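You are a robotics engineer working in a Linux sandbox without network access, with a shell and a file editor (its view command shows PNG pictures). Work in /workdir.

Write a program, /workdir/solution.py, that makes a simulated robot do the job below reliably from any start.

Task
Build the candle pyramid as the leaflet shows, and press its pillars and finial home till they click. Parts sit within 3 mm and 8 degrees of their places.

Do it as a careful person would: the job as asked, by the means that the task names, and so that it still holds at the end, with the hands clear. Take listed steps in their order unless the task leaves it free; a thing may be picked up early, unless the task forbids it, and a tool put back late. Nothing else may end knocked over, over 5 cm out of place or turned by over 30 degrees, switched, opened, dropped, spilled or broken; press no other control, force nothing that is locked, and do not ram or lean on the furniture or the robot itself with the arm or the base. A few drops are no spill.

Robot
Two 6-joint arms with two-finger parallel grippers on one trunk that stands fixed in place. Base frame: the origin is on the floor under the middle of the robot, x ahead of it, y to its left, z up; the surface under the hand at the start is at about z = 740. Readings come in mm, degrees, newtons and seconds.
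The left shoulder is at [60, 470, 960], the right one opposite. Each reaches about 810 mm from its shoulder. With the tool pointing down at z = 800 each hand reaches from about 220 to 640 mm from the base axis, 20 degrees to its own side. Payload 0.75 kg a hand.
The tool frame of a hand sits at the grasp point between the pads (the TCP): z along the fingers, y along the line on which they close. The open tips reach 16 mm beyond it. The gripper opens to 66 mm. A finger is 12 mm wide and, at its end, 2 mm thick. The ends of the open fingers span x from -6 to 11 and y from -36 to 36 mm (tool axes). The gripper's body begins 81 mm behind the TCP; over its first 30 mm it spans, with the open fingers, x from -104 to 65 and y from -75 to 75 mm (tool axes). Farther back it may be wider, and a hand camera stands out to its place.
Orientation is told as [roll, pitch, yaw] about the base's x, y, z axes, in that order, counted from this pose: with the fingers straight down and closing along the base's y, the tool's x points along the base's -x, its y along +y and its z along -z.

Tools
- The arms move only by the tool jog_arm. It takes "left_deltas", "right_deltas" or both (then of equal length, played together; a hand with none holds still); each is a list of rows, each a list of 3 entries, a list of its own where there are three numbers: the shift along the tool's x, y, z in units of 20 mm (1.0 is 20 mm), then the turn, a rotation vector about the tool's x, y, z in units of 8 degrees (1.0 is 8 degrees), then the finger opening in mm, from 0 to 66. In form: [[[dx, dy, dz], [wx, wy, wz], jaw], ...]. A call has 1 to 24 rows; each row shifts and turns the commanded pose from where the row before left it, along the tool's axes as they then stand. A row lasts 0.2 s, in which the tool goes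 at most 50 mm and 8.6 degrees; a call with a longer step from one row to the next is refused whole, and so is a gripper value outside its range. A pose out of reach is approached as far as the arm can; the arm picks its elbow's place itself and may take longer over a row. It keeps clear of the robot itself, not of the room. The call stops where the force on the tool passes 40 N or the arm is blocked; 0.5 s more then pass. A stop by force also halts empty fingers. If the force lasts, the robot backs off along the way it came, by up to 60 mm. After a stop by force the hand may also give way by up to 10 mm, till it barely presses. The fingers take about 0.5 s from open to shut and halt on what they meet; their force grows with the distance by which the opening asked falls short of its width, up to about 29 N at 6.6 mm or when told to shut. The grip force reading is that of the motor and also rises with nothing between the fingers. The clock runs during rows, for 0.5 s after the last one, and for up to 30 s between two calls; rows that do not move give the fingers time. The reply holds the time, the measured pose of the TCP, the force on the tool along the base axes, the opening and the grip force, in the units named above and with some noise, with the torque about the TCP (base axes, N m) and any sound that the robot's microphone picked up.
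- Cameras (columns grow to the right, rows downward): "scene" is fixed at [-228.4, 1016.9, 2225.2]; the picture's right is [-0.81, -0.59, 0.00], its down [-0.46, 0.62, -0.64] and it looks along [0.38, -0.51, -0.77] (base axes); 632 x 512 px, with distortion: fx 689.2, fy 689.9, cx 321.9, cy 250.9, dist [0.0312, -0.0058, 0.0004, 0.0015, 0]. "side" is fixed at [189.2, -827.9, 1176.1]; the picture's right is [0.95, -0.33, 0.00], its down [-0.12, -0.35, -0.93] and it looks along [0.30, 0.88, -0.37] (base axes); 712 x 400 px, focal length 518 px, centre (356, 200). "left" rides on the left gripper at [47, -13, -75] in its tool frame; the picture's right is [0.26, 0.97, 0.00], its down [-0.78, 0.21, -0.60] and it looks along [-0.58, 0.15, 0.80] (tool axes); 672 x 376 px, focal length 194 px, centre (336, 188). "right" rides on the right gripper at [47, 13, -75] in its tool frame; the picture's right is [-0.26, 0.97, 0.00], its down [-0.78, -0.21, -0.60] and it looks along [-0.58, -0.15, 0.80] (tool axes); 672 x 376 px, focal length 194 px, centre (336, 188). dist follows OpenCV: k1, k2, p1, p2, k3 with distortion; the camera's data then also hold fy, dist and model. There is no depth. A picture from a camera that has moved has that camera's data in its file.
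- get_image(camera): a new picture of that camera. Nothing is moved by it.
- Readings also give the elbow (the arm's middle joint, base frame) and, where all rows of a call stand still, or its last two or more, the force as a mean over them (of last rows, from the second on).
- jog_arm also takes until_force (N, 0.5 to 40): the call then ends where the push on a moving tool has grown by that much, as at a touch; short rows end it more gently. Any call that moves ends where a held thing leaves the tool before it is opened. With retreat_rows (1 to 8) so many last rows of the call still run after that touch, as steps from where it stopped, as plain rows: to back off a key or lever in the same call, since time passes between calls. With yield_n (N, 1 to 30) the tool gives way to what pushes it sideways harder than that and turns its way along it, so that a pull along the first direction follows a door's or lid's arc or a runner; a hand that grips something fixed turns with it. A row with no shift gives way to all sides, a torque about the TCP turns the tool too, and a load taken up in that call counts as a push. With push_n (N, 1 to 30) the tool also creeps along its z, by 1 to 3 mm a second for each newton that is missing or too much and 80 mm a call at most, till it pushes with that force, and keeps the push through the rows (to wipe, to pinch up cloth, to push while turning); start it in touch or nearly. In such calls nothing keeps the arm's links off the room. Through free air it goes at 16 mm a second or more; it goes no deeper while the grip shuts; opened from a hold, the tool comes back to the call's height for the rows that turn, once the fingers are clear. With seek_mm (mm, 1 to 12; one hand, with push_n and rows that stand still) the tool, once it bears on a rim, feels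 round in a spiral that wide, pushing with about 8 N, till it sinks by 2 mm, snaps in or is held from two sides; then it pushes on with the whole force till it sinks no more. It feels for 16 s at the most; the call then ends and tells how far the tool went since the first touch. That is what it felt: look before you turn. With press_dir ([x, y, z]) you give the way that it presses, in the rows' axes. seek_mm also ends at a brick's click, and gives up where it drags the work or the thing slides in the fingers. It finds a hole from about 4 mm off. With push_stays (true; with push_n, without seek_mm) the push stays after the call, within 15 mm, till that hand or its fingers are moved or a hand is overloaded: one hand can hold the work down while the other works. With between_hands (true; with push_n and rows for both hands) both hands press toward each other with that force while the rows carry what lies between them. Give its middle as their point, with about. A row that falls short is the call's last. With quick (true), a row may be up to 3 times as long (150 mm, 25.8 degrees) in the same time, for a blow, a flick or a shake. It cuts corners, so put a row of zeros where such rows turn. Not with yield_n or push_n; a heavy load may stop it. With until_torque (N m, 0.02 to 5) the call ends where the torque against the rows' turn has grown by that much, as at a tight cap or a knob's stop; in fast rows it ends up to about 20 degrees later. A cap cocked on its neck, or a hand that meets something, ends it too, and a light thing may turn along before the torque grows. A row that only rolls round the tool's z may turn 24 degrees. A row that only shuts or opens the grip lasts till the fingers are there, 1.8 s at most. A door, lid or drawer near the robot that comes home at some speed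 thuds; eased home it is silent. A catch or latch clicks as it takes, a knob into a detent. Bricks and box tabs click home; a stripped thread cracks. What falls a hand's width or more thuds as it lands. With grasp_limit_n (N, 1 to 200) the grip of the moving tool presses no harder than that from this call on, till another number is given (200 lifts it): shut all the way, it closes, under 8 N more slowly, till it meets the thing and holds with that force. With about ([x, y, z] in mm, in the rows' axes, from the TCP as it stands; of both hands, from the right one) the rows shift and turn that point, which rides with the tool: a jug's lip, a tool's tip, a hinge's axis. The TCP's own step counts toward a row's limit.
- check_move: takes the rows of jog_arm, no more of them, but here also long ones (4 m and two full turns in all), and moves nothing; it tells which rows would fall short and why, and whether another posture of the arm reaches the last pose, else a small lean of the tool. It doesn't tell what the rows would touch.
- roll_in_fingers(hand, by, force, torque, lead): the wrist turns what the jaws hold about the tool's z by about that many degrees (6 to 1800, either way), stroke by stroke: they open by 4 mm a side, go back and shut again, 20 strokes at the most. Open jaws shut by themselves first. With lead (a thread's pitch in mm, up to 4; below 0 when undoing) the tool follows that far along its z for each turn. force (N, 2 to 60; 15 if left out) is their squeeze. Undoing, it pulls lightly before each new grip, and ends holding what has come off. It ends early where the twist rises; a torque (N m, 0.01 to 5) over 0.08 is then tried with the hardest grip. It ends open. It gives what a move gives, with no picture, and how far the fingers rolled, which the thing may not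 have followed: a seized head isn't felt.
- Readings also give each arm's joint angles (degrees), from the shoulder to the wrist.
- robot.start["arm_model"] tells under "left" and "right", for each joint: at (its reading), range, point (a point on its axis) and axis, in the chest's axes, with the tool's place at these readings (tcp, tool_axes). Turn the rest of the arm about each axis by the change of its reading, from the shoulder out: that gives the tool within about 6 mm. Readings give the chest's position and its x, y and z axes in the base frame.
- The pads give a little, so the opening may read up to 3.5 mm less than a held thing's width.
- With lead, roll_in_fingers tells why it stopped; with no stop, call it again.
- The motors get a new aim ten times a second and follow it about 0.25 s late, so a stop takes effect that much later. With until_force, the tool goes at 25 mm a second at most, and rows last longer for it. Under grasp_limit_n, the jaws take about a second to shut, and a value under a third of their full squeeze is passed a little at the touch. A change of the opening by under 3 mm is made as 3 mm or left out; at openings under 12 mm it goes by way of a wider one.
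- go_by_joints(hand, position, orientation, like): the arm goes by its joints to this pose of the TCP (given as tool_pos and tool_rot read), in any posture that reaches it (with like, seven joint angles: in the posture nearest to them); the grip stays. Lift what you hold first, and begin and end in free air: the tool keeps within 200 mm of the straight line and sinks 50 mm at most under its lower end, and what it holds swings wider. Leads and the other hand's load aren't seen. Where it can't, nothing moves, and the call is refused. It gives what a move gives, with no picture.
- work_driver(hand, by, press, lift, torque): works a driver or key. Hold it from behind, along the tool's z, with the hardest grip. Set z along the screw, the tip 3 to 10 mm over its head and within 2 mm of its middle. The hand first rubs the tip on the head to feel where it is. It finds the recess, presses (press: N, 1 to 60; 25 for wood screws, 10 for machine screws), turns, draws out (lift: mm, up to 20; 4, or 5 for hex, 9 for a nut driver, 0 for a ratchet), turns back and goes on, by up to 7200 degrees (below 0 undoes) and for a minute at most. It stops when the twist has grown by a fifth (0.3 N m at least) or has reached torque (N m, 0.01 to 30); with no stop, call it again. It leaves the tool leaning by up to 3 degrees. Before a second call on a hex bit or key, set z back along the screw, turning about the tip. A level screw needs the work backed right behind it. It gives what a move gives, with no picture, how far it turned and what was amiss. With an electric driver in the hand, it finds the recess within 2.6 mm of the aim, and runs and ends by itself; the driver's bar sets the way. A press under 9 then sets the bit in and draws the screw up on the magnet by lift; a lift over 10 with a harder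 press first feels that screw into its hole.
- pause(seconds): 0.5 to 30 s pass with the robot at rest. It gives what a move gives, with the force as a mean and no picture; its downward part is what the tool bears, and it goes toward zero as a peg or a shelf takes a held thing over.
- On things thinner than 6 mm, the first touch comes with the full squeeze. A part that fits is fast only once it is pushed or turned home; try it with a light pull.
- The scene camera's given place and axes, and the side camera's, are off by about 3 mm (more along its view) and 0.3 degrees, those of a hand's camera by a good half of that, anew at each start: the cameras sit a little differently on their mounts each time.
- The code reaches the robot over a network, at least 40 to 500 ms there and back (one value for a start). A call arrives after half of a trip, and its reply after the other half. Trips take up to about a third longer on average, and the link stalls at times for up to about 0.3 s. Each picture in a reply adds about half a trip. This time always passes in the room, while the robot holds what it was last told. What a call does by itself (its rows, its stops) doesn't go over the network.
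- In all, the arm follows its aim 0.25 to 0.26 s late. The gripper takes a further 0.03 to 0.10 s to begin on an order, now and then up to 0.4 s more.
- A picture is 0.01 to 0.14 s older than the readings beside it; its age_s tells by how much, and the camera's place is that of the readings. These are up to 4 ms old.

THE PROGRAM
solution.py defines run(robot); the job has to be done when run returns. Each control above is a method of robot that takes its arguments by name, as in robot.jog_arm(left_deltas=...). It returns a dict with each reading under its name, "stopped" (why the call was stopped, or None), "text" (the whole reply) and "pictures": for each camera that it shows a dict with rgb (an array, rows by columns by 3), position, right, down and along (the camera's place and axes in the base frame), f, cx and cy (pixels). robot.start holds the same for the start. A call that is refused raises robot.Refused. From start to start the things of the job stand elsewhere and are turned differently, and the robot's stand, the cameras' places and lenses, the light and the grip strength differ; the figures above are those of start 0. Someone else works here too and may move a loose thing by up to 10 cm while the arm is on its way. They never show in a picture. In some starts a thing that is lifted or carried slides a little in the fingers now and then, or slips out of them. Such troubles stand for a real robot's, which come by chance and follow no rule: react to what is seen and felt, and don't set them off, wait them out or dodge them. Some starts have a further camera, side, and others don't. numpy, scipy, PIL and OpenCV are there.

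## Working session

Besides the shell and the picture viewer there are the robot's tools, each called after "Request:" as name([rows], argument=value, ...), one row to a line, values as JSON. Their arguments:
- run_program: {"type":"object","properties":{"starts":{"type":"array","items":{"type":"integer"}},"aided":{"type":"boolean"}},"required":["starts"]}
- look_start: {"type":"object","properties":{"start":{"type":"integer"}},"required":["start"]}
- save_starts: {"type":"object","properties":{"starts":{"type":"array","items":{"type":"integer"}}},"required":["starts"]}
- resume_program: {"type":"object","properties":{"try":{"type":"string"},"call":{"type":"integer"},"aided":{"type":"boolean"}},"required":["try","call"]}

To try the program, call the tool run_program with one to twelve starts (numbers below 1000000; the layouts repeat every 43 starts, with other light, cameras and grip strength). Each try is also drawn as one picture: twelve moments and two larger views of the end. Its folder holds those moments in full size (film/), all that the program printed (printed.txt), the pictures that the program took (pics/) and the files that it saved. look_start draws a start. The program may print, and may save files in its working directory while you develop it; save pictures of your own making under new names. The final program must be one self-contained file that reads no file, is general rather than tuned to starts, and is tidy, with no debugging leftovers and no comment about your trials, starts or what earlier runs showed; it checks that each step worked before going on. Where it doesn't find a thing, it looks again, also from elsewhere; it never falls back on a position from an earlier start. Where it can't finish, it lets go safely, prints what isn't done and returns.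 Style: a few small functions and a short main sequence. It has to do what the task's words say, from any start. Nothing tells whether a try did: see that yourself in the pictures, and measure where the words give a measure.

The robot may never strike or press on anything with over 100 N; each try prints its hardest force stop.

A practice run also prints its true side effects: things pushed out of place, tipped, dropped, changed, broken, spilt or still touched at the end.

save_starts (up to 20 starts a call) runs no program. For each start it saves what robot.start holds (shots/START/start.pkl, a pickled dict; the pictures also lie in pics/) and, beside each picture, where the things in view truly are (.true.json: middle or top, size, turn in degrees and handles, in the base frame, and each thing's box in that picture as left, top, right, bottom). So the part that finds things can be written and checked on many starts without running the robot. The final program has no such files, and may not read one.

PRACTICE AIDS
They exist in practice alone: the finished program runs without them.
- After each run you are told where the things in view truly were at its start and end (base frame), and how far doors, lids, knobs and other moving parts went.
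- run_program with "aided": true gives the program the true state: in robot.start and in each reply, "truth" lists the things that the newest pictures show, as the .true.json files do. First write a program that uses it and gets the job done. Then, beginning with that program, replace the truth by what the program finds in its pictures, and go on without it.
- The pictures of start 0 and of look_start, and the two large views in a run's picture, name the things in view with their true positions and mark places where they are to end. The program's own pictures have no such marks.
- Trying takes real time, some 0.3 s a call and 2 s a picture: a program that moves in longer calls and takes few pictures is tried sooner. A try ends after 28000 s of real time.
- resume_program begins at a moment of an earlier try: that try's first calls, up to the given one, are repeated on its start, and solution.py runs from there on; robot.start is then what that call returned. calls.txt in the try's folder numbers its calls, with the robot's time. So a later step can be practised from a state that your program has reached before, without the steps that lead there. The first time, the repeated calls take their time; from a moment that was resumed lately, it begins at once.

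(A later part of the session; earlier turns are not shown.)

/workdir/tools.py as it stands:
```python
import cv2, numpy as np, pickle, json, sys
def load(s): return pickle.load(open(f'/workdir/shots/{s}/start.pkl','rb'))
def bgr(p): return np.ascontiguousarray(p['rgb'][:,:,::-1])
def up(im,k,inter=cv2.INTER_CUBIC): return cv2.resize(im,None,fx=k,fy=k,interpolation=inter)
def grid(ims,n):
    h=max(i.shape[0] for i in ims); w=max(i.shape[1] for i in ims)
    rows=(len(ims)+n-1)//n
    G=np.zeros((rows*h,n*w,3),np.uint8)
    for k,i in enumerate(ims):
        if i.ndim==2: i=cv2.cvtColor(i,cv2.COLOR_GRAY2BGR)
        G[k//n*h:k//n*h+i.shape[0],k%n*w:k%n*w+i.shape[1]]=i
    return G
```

```bash
cd /workdir; cat > dev0.py <<'E'
import numpy as np, time, cv2, pickle, os, sys
from scipy.spatial.transform import Rotation as Rot
R0=np.diag([-1.,1,-1])
SH={'left':np.array([60,470,960.]),'right':np.array([60,-470,960.])}
def Rrpy(r): return Rot.from_euler('xyz',r,degrees=True).as_matrix()@R0
def pose(r,h): return np.array(r[h+'_tool_pos']),Rrpy(r[h+'_tool_rot'])
def ori(head,tilt,roll=0):
    h,t=np.radians([head,tilt])
    z=np.array([np.sin(t)*np.cos(h),np.sin(t)*np.sin(h),-np.cos(t)]);y=np.array([-np.sin(h),np.cos(h),0])
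    return np.c_[np.cross(y,z),y,z]@Rot.from_euler('z',roll,degrees=True).as_matrix()
def reach(h,p,R): return np.linalg.norm(np.array(p)-200*R[:,2]-SH[h])
def az(h,p): return np.degrees(np.arctan2(p[1]-SH[h][1],p[0]-SH[h][0]))
def nrows(p0,R_0,p1,R_1,step=45,rs=8.4):
    rv=Rot.from_matrix(R_0.T@R_1).as_rotvec()
    return int(max(1,np.ceil(np.linalg.norm(p1-p0)/step),np.ceil(np.degrees(np.linalg.norm(rv))/rs)))
def rows(p0,R_0,p1,R_1,jaw,n):
    rv=Rot.from_matrix(R_0.T@R_1).as_rotvec()
    out=[];R=R_0
    for i in range(n):
        out.append([(R.T@(p1-p0)/n/20).tolist(),(np.degrees(rv)/n/8).tolist(),jaw])
        R=R@Rot.from_rotvec(rv/n).as_matrix()
    return out
class Dev:
    def __init__(s,robot):
        s.robot=robot;s.r=robot.start;s.cmd={h:pose(s.r,h) for h in SH};s.jaw={h:66 for h in SH};s.log=[];s.t0=time.time()
    def save(s): pickle.dump(s.log,open('log.pkl','wb'))
    def move(s,left=None,right=None,n=None,**kw):
        T={h:t for h,t in (('left',left),('right',right)) if t is not None}
        T={h:(np.array(t[0],float),t[1]) for h,t in T.items()}
        n=n or max(nrows(*s.cmd[h],*T[h]) for h in T)
        t=time.time()
        r=s.robot.jog_arm(**{h+'_deltas':rows(*s.cmd[h],*T[h],s.jaw[h],n) for h in T},**kw)
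        s.r=r
        for h in T:
            s.cmd[h]=T[h]
            p,R=pose(r,h)
            print('%5.1f %4.1fs'%(r['t'],time.time()-t),h,'cmd',np.round(T[h][0],1),'err',np.round(p-T[h][0],1),np.round(np.degrees(Rot.from_matrix(R@T[h][1].T).as_rotvec()),1),'F',r[h+'_contact_force'],'w',r[h+'_width'],'reach %.0f'%reach(h,*T[h]),r['stopped'] or '')
        s.log.append(dict(kind='move',cmd=dict(s.cmd),r={k:v for k,v in r.items() if k!='pictures'}));s.save()
        return r
    def pic(s,c):
        p=s.robot.get_image(camera=c)['pictures'][c]
        s.log.append(dict(kind='pic',cam=c,pic=p,cmd=dict(s.cmd),r={k:v for k,v in s.r.items() if k!='pictures'}));s.save()
        return p
E
python3 -c "
from tools import *
d=load(0);p=d['pictures']['scene']
def ray(u,v): return p['right']*(u-p['cx'])/p['f']+p['down']*(v-p['cy'])/p['f']+p['along']
for u,v in[(206.5,270.5),(299,183),(322,84*0+290),]:
    r=ray(u,v);print(p['position']+r*(740-p['position'][2])/r[2])
for u,v in[(283,282),(238,275),(155,335),(340.5,178),(248,393),(315,324),(233,267),(397,242)]:
    r=ray(u,v);print(p['position']+r*(748-p['position'][2])/r[2])
q=d['pictures']['side']
def tri(a,b):
    A=np.zeros((3,3));B=np.zeros(3)
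    for c,(u,v) in((p,a),(q,b)):
        r=c['right']*(u-c['cx'])/c['f']+c['down']*(v-c['cy'])/c['f']+c['along'];r/=np.linalg.norm(r);M=np.eye(3)-np.outer(r,r);A+=M;B+=M@c['position']
    return np.linalg.solve(A,B)
print(tri((149,179),(467,71)),tri((254.5,94),(600.5,104)))
"
```

```text
[708.96625925 273.3317037  740.        ]
[ 710.70302165 -143.12056927  740.        ]
[416.05710157 139.78553649 740.        ]
[512.43190036 184.98591559 748.        ]
[624.97423359 238.40361007 748.        ]
[668.9257222  507.32707264 748.        ]
[ 616.98028398 -228.65060905  748.        ]
[374.91613902 492.41062379 748.        ]
[363.34352122 241.70384657 748.        ]
[653.92148025 225.61198352 748.        ]
[ 341.70566459 -114.54139176  748.        ]
[ 852.60922367  276.93599204 1004.97135859] [ 860.31968985 -143.03455879 1003.90078997]
```

```bash
cd /workdir; cat > solution.py <<'E'
import sys; sys.path.insert(0,'/workdir')
from dev0 import *
def view(h,tgt,tilt,dist,dz,dh=0,mr=596):
    """TCP dist before and dz above the target"""
    a=az(h,tgt)+dh; R=ori(a,tilt); u=np.array([np.cos(np.radians(a)),np.sin(np.radians(a)),0])
    p=np.array(tgt,float)-dist*u+[0,0,dz]
    while reach(h,p,R)>mr: p-=2*u
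    return p,R
def run(robot):
    D=Dev(robot)
    D.pic('left');D.pic('right')
    seq=[
     (view('left',(817,170,940),75,60,20), view('right',(817,-60,940),75,60,20)),
     (view('left',(778,170,865),70,50,25), view('right',(778,-88,865),70,60,45)),
     (view('left',(736,170,790),65,45,45), view('right',(736,-88,790),65,60,125)),
     (view('left',(736,170,790),65,145,145), view('right',(600,-200,800),45,60,140)),
     (view('left',(736,20,790),65,45,50,-5), view('right',(621,-319,860),50,40,40)),
     (view('left',(778,20,865),70,50,25,-5), view('right',(455,-331,790),35,20,50)),
     (view('left',(817,20,940),75,50,20,-5), view('right',(365,-357,790),45,20,30)),
     (view('left',(573,42,760),30,20,90), view('right',(372,-150,790),45,30,30)),
     (view('left',(573,42,760),50,20,45), view('right',(372,-150,790),0,0,40)),
     (view('left',(571,318,760),0,0,70), view('right',(429,-274,790),10,0,50)),
     (view('left',(385,286,760),0,0,40), view('right',(429,-274,790),0,0,130)),
     (view('left',(385,286,760),50,20,40), view('right',(529,-198,790),20,0,70)),
     (view('left',(396,431,770),50,20,40), view('right',(529,-198,790),45,40,50)),
     (view('left',(420,440,770),0,0,50), view('right',(429,-274,790),30,60,130)),
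     (view('left',(517,180,750),20,0,60), None),
    ]
    for k,(a,b) in enumerate(seq):
        D.move(a,b); D.pic('left')
        if b is not None: D.pic('right')
    print('real',time.time()-D.t0)
E
```

```text
(no output)
```

Request:
run_program(starts=[0,43,86])

```text
start 0: the program ran to its end; ended at 33 s after 46 calls; force stops 0; side effects: none; picture: runs/006_start0/film.png
truly, at the start (base frame, mm): pyramid base middle [573.0, 42.0, 755.0], turned -97.0 degrees; turntable middle [372.0, -150.0, 769.0], turned -159.0 degrees; wooden fir middle [365.0, -357.0, 776.0], turned 69.0 degrees; toadstool middle [455.0, -331.0, 770.0], turned 171.0 degrees; snowman middle [429.0, -274.0, 774.0], turned 49.0 degrees; pyramid candle middle [524.0, -136.0, 782.0], turned -86.0 degrees; pyramid candle middle [529.0, -198.0, 782.0], turned -86.0 degrees; pyramid candle middle [534.0, -260.0, 782.0], turned -86.0 degrees; pyramid candle middle [538.0, -322.0, 782.0], turned -86.0 degrees; brass spindle middle [621.0, -319.0, 817.0], turned -86.0 degrees; yoke middle [571.0, 318.0, 761.0], turned -2.0 degrees; rotor hub middle [385.0, 286.0, 762.0], turned -110.0 degrees; vane middle [396.0, 431.0, 766.0], turned -92.0 degrees; vane middle [444.0, 429.0, 766.0], turned -92.0 degrees; vane middle [492.0, 427.0, 766.0], turned -92.0 degrees; vane middle [540.0, 425.0, 766.0], turned -92.0 degrees
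truly, at the end (base frame, mm): pyramid base middle [573.0, 42.0, 755.0], turned -97.0 degrees; turntable middle [372.0, -150.0, 769.0], turned -159.0 degrees; wooden fir middle [365.0, -357.0, 776.0], turned 69.0 degrees; toadstool middle [455.0, -331.0, 770.0], turned 171.0 degrees; snowman middle [429.0, -274.0, 774.0], turned 49.0 degrees; pyramid candle middle [524.0, -136.0, 782.0], turned -86.0 degrees; pyramid candle middle [529.0, -198.0, 782.0], turned -86.0 degrees; pyramid candle middle [534.0, -260.0, 782.0], turned -86.0 degrees; pyramid candle middle [538.0, -322.0, 782.0], turned -86.0 degrees; brass spindle middle [621.0, -319.0, 817.0], turned -86.0 degrees; yoke middle [571.0, 318.0, 761.0], turned -2.0 degrees; rotor hub middle [385.0, 286.0, 762.0], turned -110.0 degrees; vane middle [396.0, 431.0, 766.0], turned -92.0 degrees; vane middle [444.0, 429.0, 766.0], turned -92.0 degrees; vane middle [492.0, 427.0, 766.0], turned -92.0 degrees; vane middle [540.0, 425.0, 766.0], turned -92.0 degrees
 left cmd [700.9  48.1 840. ] err [-1.   2.3  0.7] [-0.2  0.6  0.4] F [-5.5, 1.0, 4.3] w 66.1 reach 588 
 12.2  7.3s right cmd [ 582.4 -329.4  900. ] err [0.2 3.  4.8] [ 0.7  0.2 -0.2] F [0.6, 0.5, 2.2] w 66.1 reach 394 
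 14.3  5.0s left cmd [725.3  59.8 890. ] err [-0.8 -1.3 -2.3] [ 0.3  0.5 -0.2] F [-3.8, 0.3, 1.1] w 66.1 reach 595 
 14.3  5.0s right cmd [ 436.1 -337.6  840. ] err [ 0.2  1.7 -1.6] [ 0.5  1.  -0.5] F [4.0, 1.8, -1.4] w 66.1 reach 287 
 16.0  6.5s left cmd [739.1  76.1 960. ] err [  0.2   0.8 -30.8] [ 1.   2.5 -0.1] F [0.8, -0.2, -3.3] w 66.1 reach 595 
 16.0  6.5s right cmd [ 346.2 -363.9  820. ] err [1.2 5.1 1.1] [ 0.5  0.6 -0.6] F [1.8, 0.6, -2.8] w 66.1 reach 164 
 18.5  6.9s left cmd [557.6  54.8 850. ] err [18.2  3.  -4.4] [-4.1 -2.1 -0.3] F [7.5, -5.8, -1.4] w 66.1 reach 552 
 18.5  6.9s right cmd [ 351.1 -171.5  820. ] err [ 1.6 -1.1  4.5] [ 0.3  0.3 -0.6] F [-2.3, -2.2, 1.3] w 66.1 reach 276 
 20.9  5.6s left cmd [557.6  54.8 805. ] err [23.6 -1.9 19.2] [-2.9 -0.8 -0.6] F [1.3, -0.5, -1.0] w 66.1 reach 496 
 20.9  5.6s right cmd [ 372. -150.  830.] err [0.4 1.3 4.2] [ 0.3 -0.1 -0.1] F [-2.8, -2.1, -0.9] w 66.1 reach 452 
 23.7  6.5s left cmd [571. 318. 830.] err [20.8  5.5  3.7] [-4.7 -0.7 -0.5] F [-6.2, 2.2, -0.2] w 66.1 reach 538 
 23.7  6.5s right cmd [ 429. -274.  840.] err [-0.8  3.1 -4.2] [-0.1  1.3 -0.3] F [4.2, 2.5, -1.6] w 66.1 reach 391 
 25.9  5.2s left cmd [385. 286. 800.] err [22.1 -0.5 -1.1] [-3.4  0.2 -0. ] F [3.7, -1.6, -2.2] w 66.1 reach 376 
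 25.9  5.2s right cmd [ 429. -274.  920.] err [-2.9  2.2 -8.5] [-0.2  1.4 -0.1] F [0.3, 0.5, -1.7] w 66.1 reach 447 
 28.0  4.6s left cmd [367.6 295.9 800. ] err [31.9 -8.1  1. ] [ 8.8 20.5 -1. ] F [3.1, -1.7, -1.3] w 66.1 reach 203 
 28.0  4.6s right cmd [ 529. -198.  860.] err [-35.7 -27.5  22.5] [-3.   6.8 -1.2] F [-4.4, -0.8, 0.5] w 66.1 reach 482 
 29.7  6.3s left cmd [376.1 433.3 810. ] err [ 28.6 -97.   -0.1] [  5.   21.3 -15.1] F [3.9, -0.8, -2.4] w 66.1 reach 166 
 29.7  6.3s right cmd [ 494.4 -218.1  840. ] err [-16.3 -16.5  27.6] [-9.6 18.  -1.3] F [4.7, 1.9, -1.2] w 66.1 reach 361 
 31.1  3.1s left cmd [420. 440. 820.] err [ -18.3 -101.6  -11.8] [ -6.1 -26.2 -17.3] F [-0.5, 0.6, -1.6] w 66.1 reach 366 
 31.1  3.1s right cmd [ 376.  -302.1  920. ] err [ 86.8  59.1 -31.4] [-3.1  6.7  0.8] F [3.8, 1.9, -1.8] w 66.1 reach 290 
 32.6  4.8s left cmd [517. 180. 810.] err [-112.8  111.4   10.1] [-5.7 -9.4  5.1] F [-2.8, 1.0, 1.5] w 66.1 reach 474 
real 139.91701006889343

start 43: the program ran to its end; ended at 35 s after 46 calls; force stops 0; side effects: none; picture: runs/006_start43/film.png
truly, at the start (base frame, mm): pyramid base middle [573.0, 42.0, 755.0], turned -97.0 degrees; turntable middle [372.0, -150.0, 769.0], turned -159.0 degrees; wooden fir middle [365.0, -357.0, 776.0], turned 69.0 degrees; toadstool middle [455.0, -331.0, 770.0], turned 171.0 degrees; snowman middle [429.0, -274.0, 774.0], turned 49.0 degrees; pyramid candle middle [524.0, -136.0, 782.0], turned -86.0 degrees; pyramid candle middle [529.0, -198.0, 782.0], turned -86.0 degrees; pyramid candle middle [534.0, -260.0, 782.0], turned -86.0 degrees; pyramid candle middle [538.0, -322.0, 782.0], turned -86.0 degrees; brass spindle middle [621.0, -319.0, 817.0], turned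 -86.0 degrees; yoke middle [571.0, 318.0, 761.0], turned -2.0 degrees; rotor hub middle [385.0, 286.0, 762.0], turned -110.0 degrees; vane middle [396.0, 431.0, 766.0], turned -92.0 degrees; vane middle [444.0, 429.0, 766.0], turned -92.0 degrees; vane middle [492.0, 427.0, 766.0], turned -92.0 degrees; vane middle [540.0, 425.0, 766.0], turned -92.0 degrees
truly, at the end (base frame, mm): pyramid base middle [573.0, 42.0, 755.0], turned -97.0 degrees; turntable middle [372.0, -150.0, 769.0], turned -159.0 degrees; wooden fir middle [365.0, -357.0, 776.0], turned 69.0 degrees; toadstool middle [455.0, -331.0, 770.0], turned 171.0 degrees; snowman middle [429.0, -274.0, 774.0], turned 49.0 degrees; pyramid candle middle [524.0, -136.0, 782.0], turned -86.0 degrees; pyramid candle middle [529.0, -198.0, 782.0], turned -86.0 degrees; pyramid candle middle [534.0, -260.0, 782.0], turned -86.0 degrees; pyramid candle middle [538.0, -322.0, 782.0], turned -86.0 degrees; brass spindle middle [621.0, -319.0, 817.0], turned -86.0 degrees; yoke middle [571.0, 318.0, 761.0], turned -2.0 degrees; rotor hub middle [385.0, 286.0, 762.0], turned -110.0 degrees; vane middle [396.0, 431.0, 766.0], turned -92.0 degrees; vane middle [444.0, 429.0, 766.0], turned -92.0 degrees; vane middle [492.0, 427.0, 766.0], turned -92.0 degrees; vane middle [540.0, 425.0, 766.0], turned -92.0 degrees
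[-0.7  3.   1.2] F [-4.8, 1.1, 2.6] w 66.0 reach 588 
 15.2  8.3s right cmd [ 582.4 -329.4  900. ] err [0.9 3.4 4.8] [ 0.6 -0.2 -0.1] F [0.6, 0.3, 1.6] w 66.0 reach 394 
 17.1  4.9s left cmd [725.3  59.8 890. ] err [-12.5  -2.6 -13.3] [0.9 3.4 0.2] F [-1.8, -0.1, 0.2] w 66.0 reach 595 
 17.1  4.9s right cmd [ 436.1 -337.6  840. ] err [ 0.8  2.9 -0.8] [ 0.4  0.4 -0. ] F [3.1, 0.4, -3.5] w 66.0 reach 287 
 19.0  4.6s left cmd [739.1  76.1 960. ] err [ -8.4  -3.8 -29.2] [1.5 4.1 0.3] F [0.7, -1.4, -1.8] w 66.0 reach 595 
 19.0  4.6s right cmd [ 346.2 -363.9  820. ] err [0.2 2.  0.4] [ 0.4  0.8 -0.3] F [2.9, 0.4, -2.7] w 66.0 reach 164 
 21.1  4.9s left cmd [557.6  54.8 850. ] err [30.8  2.8 13.1] [-6.  -4.8  0.4] F [7.2, -4.4, -1.7] w 66.0 reach 552 
 21.1  4.9s right cmd [ 351.1 -171.5  820. ] err [ -2.4 -32.8   2.8] [ 0.6 -0.2 -4.5] F [-2.5, -1.0, 1.2] w 66.0 reach 276 
 22.9  3.8s left cmd [557.6  54.8 805. ] err [31.1  2.6 43.3] [2.8 5.9 0.3] F [6.9, -5.4, -2.5] w 66.0 reach 496 
 22.9  3.9s right cmd [ 372. -150.  830.] err [-20.8 -50.  -13.3] [ 23.6 -24.3  -4.1] F [-0.3, 0.6, -3.4] w 66.0 reach 452 
 24.7  6.8s left cmd [571. 318. 830.] err [  20.9 -153.3   26.9] [-13.1 -20.3 -12.9] F [0.7, 0.0, -2.2] w 66.0 reach 538 
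 24.7  6.8s right cmd [ 429. -274.  840.] err [-51.5  24.4 -26. ] [ 18.5 -22.1   5.8] F [2.4, 2.0, -1.5] w 66.0 reach 391 
 27.1  6.6s left cmd [385. 286. 800.] err [  85.8 -126.8   -3.9] [-14.6 -20.4 -10.2] F [4.0, -3.0, -3.0] w 66.0 reach 376 
 27.1  6.6s right cmd [ 429. -274.  920.] err [-78.7   1.8 -54.7] [ 19.9 -23.4   5.2] F [0.0, 1.9, -2.5] w 66.0 reach 447 
 29.4  4.9s left cmd [367.6 295.9 800. ] err [  99.5 -136.6   -2.9] [  7.3  10.9 -11. ] F [3.4, -1.6, -2.5] w 66.0 reach 203 
 29.4  4.9s right cmd [ 529. -198.  860.] err [-141.8  -44.6   16.1] [ 13.  -12.3   5. ] F [-2.3, -0.8, 2.0] w 66.0 reach 482 
 31.4  4.0s left cmd [376.1 433.3 810. ] err [  98.7 -241.3   -7.9] [  4.   11.9 -27.2] F [3.0, -1.8, -3.2] w 66.0 reach 166 
 31.4  4.0s right cmd [ 494.4 -218.1  840. ] err [-104.3  -22.2   38.3] [-0.   7.1  6. ] F [1.6, 1.1, 0.0] w 66.0 reach 361 
 33.2  5.3s left cmd [420. 440. 820.] err [  63.1 -250.3  -10. ] [-10.3 -25.  -28. ] F [-3.3, 1.5, 1.7] w 66.0 reach 366 
 33.2  5.3s right cmd [ 376.  -302.1  920. ] err [-18.5  30.3 -16.3] [ 5.4 -0.6  6.6] F [2.1, 1.7, -1.3] w 66.0 reach 290 
 35.1  4.7s left cmd [517. 180. 810.] err [-45.7 -56.7  11.9] [-7.8 -8.7 -8. ] F [-1.2, 1.0, 1.4] w 66.0 reach 474 
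real 144.11741495132446

start 86: the program ran to its end; ended at 33 s after 46 calls; force stops 0; side effects: none; picture: runs/006_start86/film.png
truly, at the start (base frame, mm): pyramid base middle [573.0, 42.0, 755.0], turned -97.0 degrees; turntable middle [372.0, -150.0, 769.0], turned -159.0 degrees; wooden fir middle [365.0, -357.0, 776.0], turned 69.0 degrees; toadstool middle [455.0, -331.0, 770.0], turned 171.0 degrees; snowman middle [429.0, -274.0, 774.0], turned 49.0 degrees; pyramid candle middle [524.0, -136.0, 782.0], turned -86.0 degrees; pyramid candle middle [529.0, -198.0, 782.0], turned -86.0 degrees; pyramid candle middle [534.0, -260.0, 782.0], turned -86.0 degrees; pyramid candle middle [538.0, -322.0, 782.0], turned -86.0 degrees; brass spindle middle [621.0, -319.0, 817.0], turned -86.0 degrees; yoke middle [571.0, 318.0, 761.0], turned -2.0 degrees; rotor hub middle [385.0, 286.0, 762.0], turned -110.0 degrees; vane middle [396.0, 431.0, 766.0], turned -92.0 degrees; vane middle [444.0, 429.0, 766.0], turned -92.0 degrees; vane middle [492.0, 427.0, 766.0], turned -92.0 degrees; vane middle [540.0, 425.0, 766.0], turned -92.0 degrees
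truly, at the end (base frame, mm): pyramid base middle [573.0, 42.0, 755.0], turned -97.0 degrees; turntable middle [372.0, -150.0, 769.0], turned -159.0 degrees; wooden fir middle [365.0, -357.0, 776.0], turned 69.0 degrees; toadstool middle [455.0, -331.0, 770.0], turned 171.0 degrees; snowman middle [429.0, -274.0, 774.0], turned 49.0 degrees; pyramid candle middle [524.0, -136.0, 782.0], turned -86.0 degrees; pyramid candle middle [529.0, -198.0, 782.0], turned -86.0 degrees; pyramid candle middle [534.0, -260.0, 782.0], turned -86.0 degrees; pyramid candle middle [538.0, -322.0, 782.0], turned -86.0 degrees; brass spindle middle [621.0, -319.0, 817.0], turned -86.0 degrees; yoke middle [571.0, 318.0, 761.0], turned -2.0 degrees; rotor hub middle [385.0, 286.0, 762.0], turned -110.0 degrees; vane middle [396.0, 431.0, 766.0], turned -92.0 degrees; vane middle [444.0, 429.0, 766.0], turned -92.0 degrees; vane middle [492.0, 427.0, 766.0], turned -92.0 degrees; vane middle [540.0, 425.0, 766.0], turned -92.0 degrees
  1.8] F [-7.7, 2.0, 1.6] w 66.0 reach 588 
 13.4  7.2s right cmd [ 582.4 -329.4  900. ] err [16.8  7.6 17.8] [ 0.3 -2.3  0.3] F [-0.7, 0.9, 2.1] w 66.0 reach 394 
 15.2  4.3s left cmd [725.3  59.8 890. ] err [14.2  6.5 40.3] [ 0.2 -1.3  0.9] F [-4.8, 0.7, 0.0] w 66.0 reach 595 
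 15.2  4.3s right cmd [ 436.1 -337.6  840. ] err [52.3  7.4 15.9] [ 1.3 -4.7 -0.9] F [2.5, 1.0, -3.0] w 66.0 reach 287 
 17.0  4.5s left cmd [739.1  76.1 960. ] err [11.   5.6 25.9] [ 0.6 -0.3  0.9] F [4.8, -1.2, -3.3] w 66.0 reach 595 
 17.0  4.5s right cmd [ 346.2 -363.9  820. ] err [56.5  9.9 12. ] [ 1.2 -5.2 -1. ] F [1.9, 1.7, -2.9] w 66.0 reach 164 
 19.0  5.8s left cmd [557.6  54.8 850. ] err [85.  13.1 71.1] [-10.8 -14.9   1.6] F [7.2, -5.1, -1.2] w 66.0 reach 552 
 19.0  5.8s right cmd [ 351.1 -171.5  820. ] err [ 53.3 -55.9  18.1] [ 1.8 -5.9 -9.4] F [-1.3, -2.0, 1.3] w 66.0 reach 276 
 20.9  4.1s left cmd [557.6  54.8 805. ] err [ 88.2  10.5 103.5] [-2.2 -4.2  2.1] F [7.9, -4.3, -1.5] w 66.0 reach 496 
 20.9  4.1s right cmd [ 372. -150.  830.] err [ 37.2 -74.4   1.5] [ 22.9 -29.8  -8.2] F [-0.5, 1.4, -1.5] w 66.0 reach 452 
 23.3  5.4s left cmd [571. 318. 830.] err [ 77.3 -75.5 102.5] [-11.7 -21.4  -6.2] F [-7.1, 2.8, -1.8] w 66.0 reach 538 
 23.3  5.4s right cmd [ 429. -274.  840.] err [ 13.6 -37.9  -8.2] [ 20.7 -29.9  -3.5] F [0.6, 1.9, 1.7] w 66.0 reach 391 
 25.6  5.0s left cmd [385. 286. 800.] err [ 99.1 -70.1  32.5] [-12.7 -20.4  -6.9] F [3.8, -2.5, -2.8] w 66.0 reach 376 
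 25.6  5.0s right cmd [ 429. -274.  920.] err [-27.4 -63.5 -33.7] [ 20.9 -28.9  -3.8] F [0.4, 0.6, -2.0] w 66.0 reach 447 
 28.0  5.6s left cmd [367.6 295.9 800. ] err [112.  -78.9  32.5] [ 7.7  8.5 -5.9] F [3.6, -2.3, -2.5] w 66.0 reach 203 
 28.0  5.6s right cmd [ 529. -198.  860.] err [ -73.8 -103.    45.7] [ 16.4 -20.1  -3.9] F [-2.5, -0.4, 0.5] w 66.0 reach 482 
 29.9  4.4s left cmd [376.1 433.3 810. ] err [ 107.8 -195.2   27.3] [  5.6   9.3 -25.4] F [3.2, -2.5, -2.6] w 66.0 reach 166 
 29.9  4.4s right cmd [ 494.4 -218.1  840. ] err [-41.9 -83.6  60.7] [ 7.4 -4.3 -2.8] F [-0.4, 0.7, 1.7] w 66.0 reach 361 
 31.4  4.0s left cmd [420. 440. 820.] err [  63.  -198.2   15.6] [-10.5 -37.2 -26.3] F [-1.3, -0.6, -1.8] w 66.0 reach 366 
 31.4  4.0s right cmd [ 376.  -302.1  920. ] err [ 53.4 -15.4 -16.7] [ 13.2 -14.7  -2. ] F [2.6, 0.7, -3.1] w 66.0 reach 290 
 33.0  3.5s left cmd [517. 180. 810.] err [-37.3  50.5  27.7] [ -8.  -17.1  -1.3] F [-1.5, 1.8, -1.5] w 66.0 reach 474 
real 137.69919848442078
```

```bash
cd /workdir; ls runs; cat runs/*6_start0/printed.txt; tail -qn1 runs/*start43/printed.txt runs/*start86/printed.txt
```

```text
004_start0
005_start0
006_start0
006_start43
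006_start86
  3.3 11.2s left cmd [761.2 192.1 960. ] err [ 1.4  0.6 -3.6] [0.  0.9 0.2] F [-3.1, 3.5, 2.1] w 66.1 reach 563 
  3.3 11.2s right cmd [751.9 -95.2 960. ] err [ 1.9 -0.1 -0.1] [ 0.2  0.7 -0.1] F [-7.0, -4.3, 0.1] w 66.1 reach 596 
  5.8  8.8s left cmd [731.9 189.3 890. ] err [4.7 0.  3.7] [-0.4 -0.1  0.2] F [-2.1, 1.4, 1.5] w 66.1 reach 540 
  5.8  8.8s right cmd [ 725.  -116.2  910. ] err [ -0.6   1.8 -23.2] [-0.4  1.9 -0.1] F [5.9, 2.9, -2.0] w 66.1 reach 566 
  7.3  4.9s left cmd [694.9 188.3 835. ] err [ 3.9 -4.1 -1.7] [-0.1  0.6 -0. ] F [2.0, -2.4, -0.3] w 66.1 reach 515 
  7.3  4.9s right cmd [ 683.8 -117.5  915. ] err [  0.8   2.5 -17.7] [-0.4  1.3 -0. ] F [6.4, 3.7, -2.9] w 66.1 reach 537 
  9.2  4.3s left cmd [603.5 228.8 935. ] err [ 1.2 -4.1 -7.6] [ 0.1  0.9 -0.1] F [3.5, -2.1, -2.6] w 66.1 reach 418 
  9.2  4.3s right cmd [ 546.3 -226.8  940. ] err [ 3.9  2.8 -7.9] [0.2 0.8 0. ] F [3.3, 2.4, -1.2] w 66.1 reach 420 
 12.2  7.3s left cmd [700.9  48.1 840. ] err [-1.   2.3  0.7] [-0.2  0.6  0.4] F [-5.5, 1.0, 4.3] w 66.1 reach 588 
 12.2  7.3s right cmd [ 582.4 -329.4  900. ] err [0.2 3.  4.8] [ 0.7  0.2 -0.2] F [0.6, 0.5, 2.2] w 66.1 reach 394 
 14.3  5.0s left cmd [725.3  59.8 890. ] err [-0.8 -1.3 -2.3] [ 0.3  0.5 -0.2] F [-3.8, 0.3, 1.1] w 66.1 reach 595 
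 14.3  5.0s right cmd [ 436.1 -337.6  840. ] err [ 0.2  1.7 -1.6] [ 0.5  1.  -0.5] F [4.0, 1.8, -1.4] w 66.1 reach 287 
 16.0  6.5s left cmd [739.1  76.1 960. ] err [  0.2   0.8 -30.8] [ 1.   2.5 -0.1] F [0.8, -0.2, -3.3] w 66.1 reach 595 
 16.0  6.5s right cmd [ 346.2 -363.9  820. ] err [1.2 5.1 1.1] [ 0.5  0.6 -0.6] F [1.8, 0.6, -2.8] w 66.1 reach 164 
 18.5  6.9s left cmd [557.6  54.8 850. ] err [18.2  3.  -4.4] [-4.1 -2.1 -0.3] F [7.5, -5.8, -1.4] w 66.1 reach 552 
 18.5  6.9s right cmd [ 351.1 -171.5  820. ] err [ 1.6 -1.1  4.5] [ 0.3  0.3 -0.6] F [-2.3, -2.2, 1.3] w 66.1 reach 276 
 20.9  5.6s left cmd [557.6  54.8 805. ] err [23.6 -1.9 19.2] [-2.9 -0.8 -0.6] F [1.3, -0.5, -1.0] w 66.1 reach 496 
 20.9  5.6s right cmd [ 372. -150.  830.] err [0.4 1.3 4.2] [ 0.3 -0.1 -0.1] F [-2.8, -2.1, -0.9] w 66.1 reach 452 
 23.7  6.5s left cmd [571. 318. 830.] err [20.8  5.5  3.7] [-4.7 -0.7 -0.5] F [-6.2, 2.2, -0.2] w 66.1 reach 538 
 23.7  6.5s right cmd [ 429. -274.  840.] err [-0.8  3.1 -4.2] [-0.1  1.3 -0.3] F [4.2, 2.5, -1.6] w 66.1 reach 391 
 25.9  5.2s left cmd [385. 286. 800.] err [22.1 -0.5 -1.1] [-3.4  0.2 -0. ] F [3.7, -1.6, -2.2] w 66.1 reach 376 
 25.9  5.2s right cmd [ 429. -274.  920.] err [-2.9  2.2 -8.5] [-0.2  1.4 -0.1] F [0.3, 0.5, -1.7] w 66.1 reach 447 
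 28.0  4.6s left cmd [367.6 295.9 800. ] err [31.9 -8.1  1. ] [ 8.8 20.5 -1. ] F [3.1, -1.7, -1.3] w 66.1 reach 203 
 28.0  4.6s right cmd [ 529. -198.  860.] err [-35.7 -27.5  22.5] [-3.   6.8 -1.2] F [-4.4, -0.8, 0.5] w 66.1 reach 482 
 29.7  6.3s left cmd [376.1 433.3 810. ] err [ 28.6 -97.   -0.1] [  5.   21.3 -15.1] F [3.9, -0.8, -2.4] w 66.1 reach 166 
 29.7  6.3s right cmd [ 494.4 -218.1  840. ] err [-16.3 -16.5  27.6] [-9.6 18.  -1.3] F [4.7, 1.9, -1.2] w 66.1 reach 361 
 31.1  3.1s left cmd [420. 440. 820.] err [ -18.3 -101.6  -11.8] [ -6.1 -26.2 -17.3] F [-0.5, 0.6, -1.6] w 66.1 reach 366 
 31.1  3.1s right cmd [ 376.  -302.1  920. ] err [ 86.8  59.1 -31.4] [-3.1  6.7  0.8] F [3.8, 1.9, -1.8] w 66.1 reach 290 
 32.6  4.8s left cmd [517. 180. 810.] err [-112.8  111.4   10.1] [-5.7 -9.4  5.1] F [-2.8, 1.0, 1.5] w 66.1 reach 474 
real 139.91701006889343
real 144.11741495132446
real 137.69919848442078
```

```bash
cd /workdir; python3 -c "
import pickle
L=pickle.load(open('runs/006_start0/log.pkl','rb'))
for e in L:
    if e['kind']=='move':
        r=e['r'];print(r['t'],r['left_joint angles'],r['right_joint angles'],[l for l in r['text'].split('\n') if not l.startswith(('left_','right_','chest','t:','left joints','right joints'))])
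from tools import *
P=[e['pic'] for e in L if e['kind']=='pic']
print(len(P))
cv2.imwrite('v/a.png',grid([up(bgr(P[i])[::-1,::-1],1.4) for i in (2,3,4,5,6,10,12,14)],2))
"
```

```text
3.3 [21.5, 52.8, 0.0, 53.2, -36.6, -0.2, 36.9] [28.4, 64.8, 0.0, 29.2, 0.5, 11.6, -0.1] []
5.8 [22.5, 52.9, 0.0, 63.2, -1.0, -6.2, 1.2] [28.1, 58.6, 0.0, 51.8, -0.7, 1.6, 1.2] []
7.3 [24.1, 52.9, 0.0, 72.6, 0.5, -10.0, -0.2] [29.6, 49.3, 0.0, 65.2, 0.2, 1.8, 0.1] []
9.2 [24.3, 26.0, 0.0, 103.1, 0.5, -13.1, -0.2] [26.5, 18.1, 0.0, 102.2, 1.8, 15.3, -1.5] []
12.2 [31.6, 67.8, 0.0, 40.1, -139.9, -9.8, 137.8] [15.3, 19.5, 0.0, 109.6, 9.0, 0.9, -8.2] []
14.3 [30.0, 68.5, 0.0, 32.3, -145.5, -12.1, 143.5] [19.4, 9.8, 0.0, 133.9, 11.4, 2.1, -10.5] []
16.0 [28.2, 66.0, 0.0, 31.3, -144.2, -12.9, 143.1] [21.8, 5.6, 0.0, 159.0, 2.0, -29.2, 0.1] []
18.5 [37.8, 49.1, 0.0, 60.4, -175.0, -36.5, 174.9] [45.5, 15.8, 0.0, 137.0, 0.0, -17.7, 0.6] ['left hand out of reach, approached as far as the arm can: row 6 (row 6: joint 4, 6 at its end (1 is at the shoulder); short by 24.0 mm and 6.0 degrees)']
20.9 [37.7, 48.0, 0.0, 76.7, -130.9, -4.4, 130.6] [45.7, 28.3, 0.0, 94.4, 0.1, 57.1, 0.0] ["left hand out of reach, approached as far as the arm can: row 6 (row 6: the arm can't take that pose from this posture; short by 6.0 mm and 3.0 degrees)"]
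23.7 [13.8, 46.7, 0.0, 60.7, -175.4, -70.9, 175.3] [28.2, 19.4, 0.0, 109.9, 0.6, 42.0, 0.0] []
25.9 [26.4, 23.9, 0.0, 111.0, -175.3, -43.9, 173.5] [28.2, 17.1, 0.0, 96.1, 0.5, 68.2, 0.0] []
28.0 [26.1, 15.3, 0.0, 133.4, -132.2, -5.6, 129.9] [29.2, 25.4, 0.0, 89.8, 0.8, 52.2, 0.0] ["left hand out of reach, approached as far as the arm can: row 4 (row 4: the arm can't take that pose from this posture; short by 3.0 mm and 7.0 degrees)"]
29.7 [20.7, 11.6, 0.0, 136.9, -163.5, -3.5, 162.7] [29.3, 18.9, 0.0, 106.9, 0.6, 29.7, 0.2] ['left hand out of reach, approached as far as the arm can: row 2 (row 2: joint 4, 6 at its end (1 is at the shoulder); short by 21.0 mm and 4.0 degrees)']
31.1 [20.8, 11.6, 0.0, 136.7, -175.4, -4.9, 174.0] [29.3, 14.6, 0.0, 108.1, 0.4, 34.7, 0.3] ['left hand out of reach, approached as far as the arm can: row 1 (row 1: joint 4, 6 at its end (1 is at the shoulder); short by 8.0 mm and 8.0 degrees)']
32.6 [27.3, 11.8, 0.0, 134.7, -174.6, -2.5, 174.7] [29.3, 14.5, 0.0, 108.2, 0.4, 34.9, 0.3] ['left hand out of reach, approached as far as the arm can: row 2 (row 2: joint 4, 6 at its end (1 is at the shoulder); short by 30.0 mm and 4.0 degrees)']
31
```

View /workdir/v/a.png

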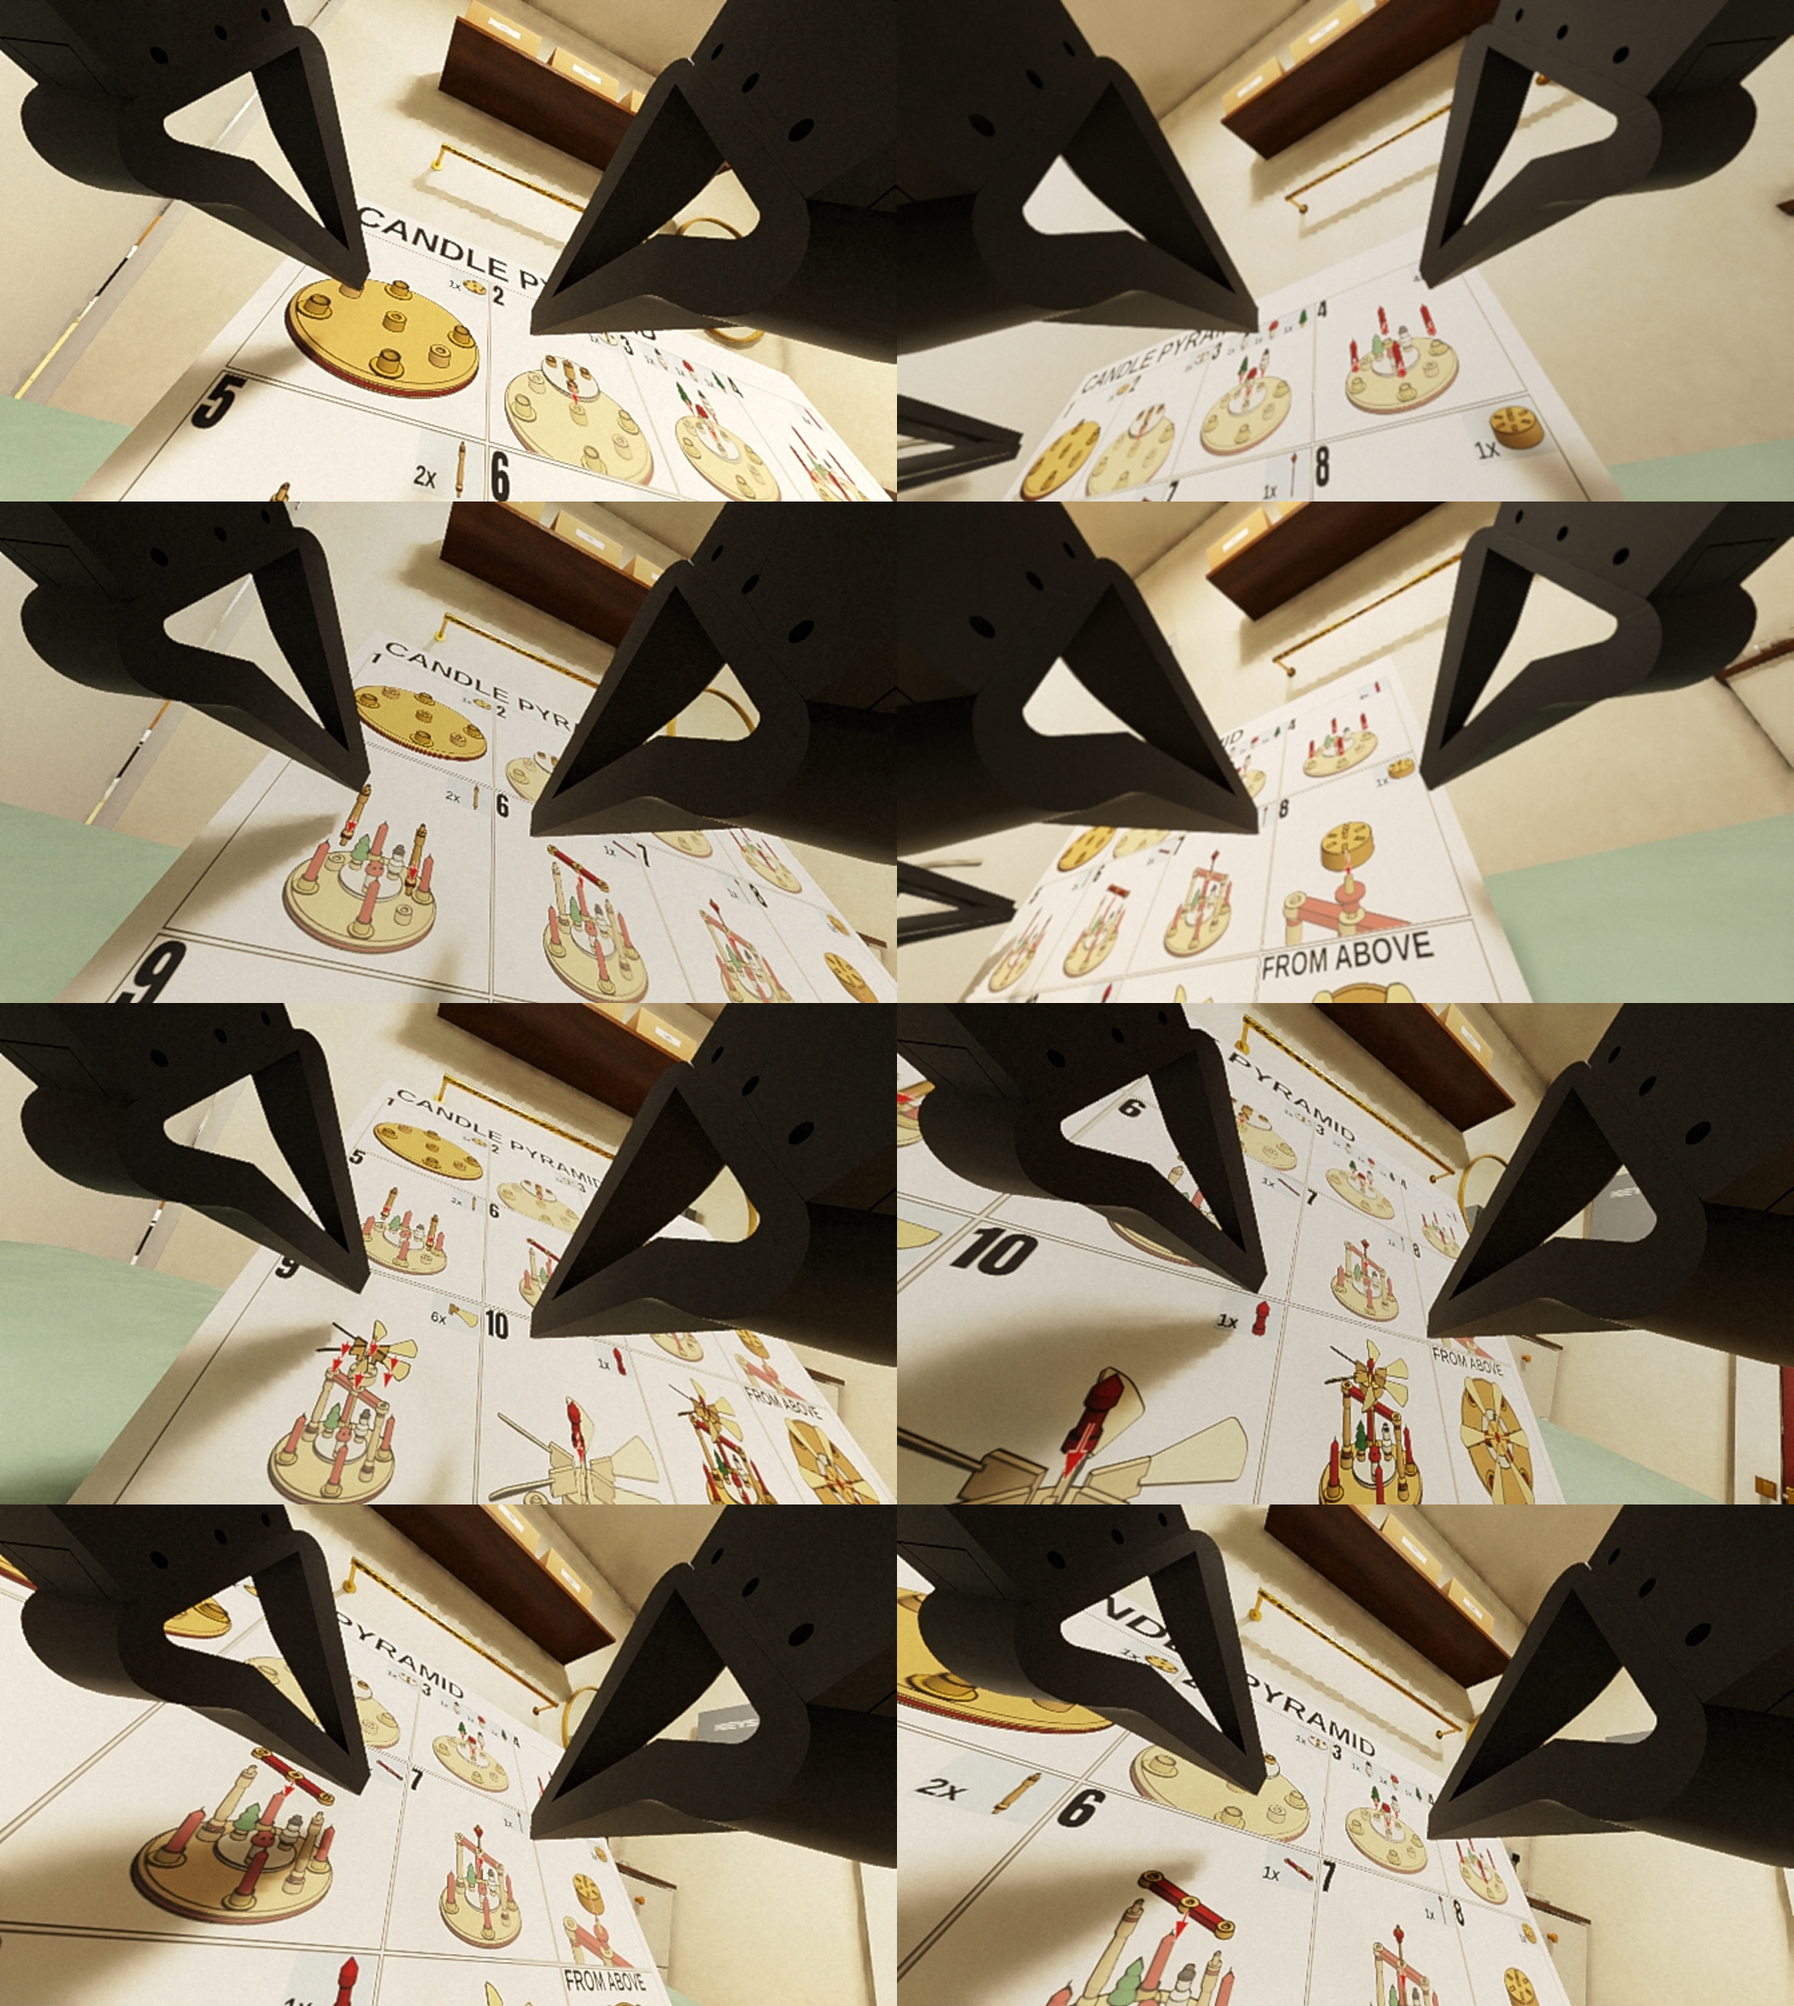

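```bash
cd /workdir; python3 -c "
import pickle
L=pickle.load(open('runs/006_start0/log.pkl','rb'))
from tools import *
P=[e['pic'] for e in L if e['kind']=='pic']
def f(i,k=2.5):
    im=up(bgr(P[i])[::-1,::-1][110:376,140:532],k); cv2.putText(im,str(i),(5,25),0,1,(0,255,255),2); return im
cv2.imwrite('v/a.png',grid([f(i,2.3) for i in (11,13,15,17,19,21)],2))
cv2.imwrite('v/b.png',grid([f(i,2.3) for i in (16,18,20,22,24,26)],2))
"
```

```text
(no output)
```

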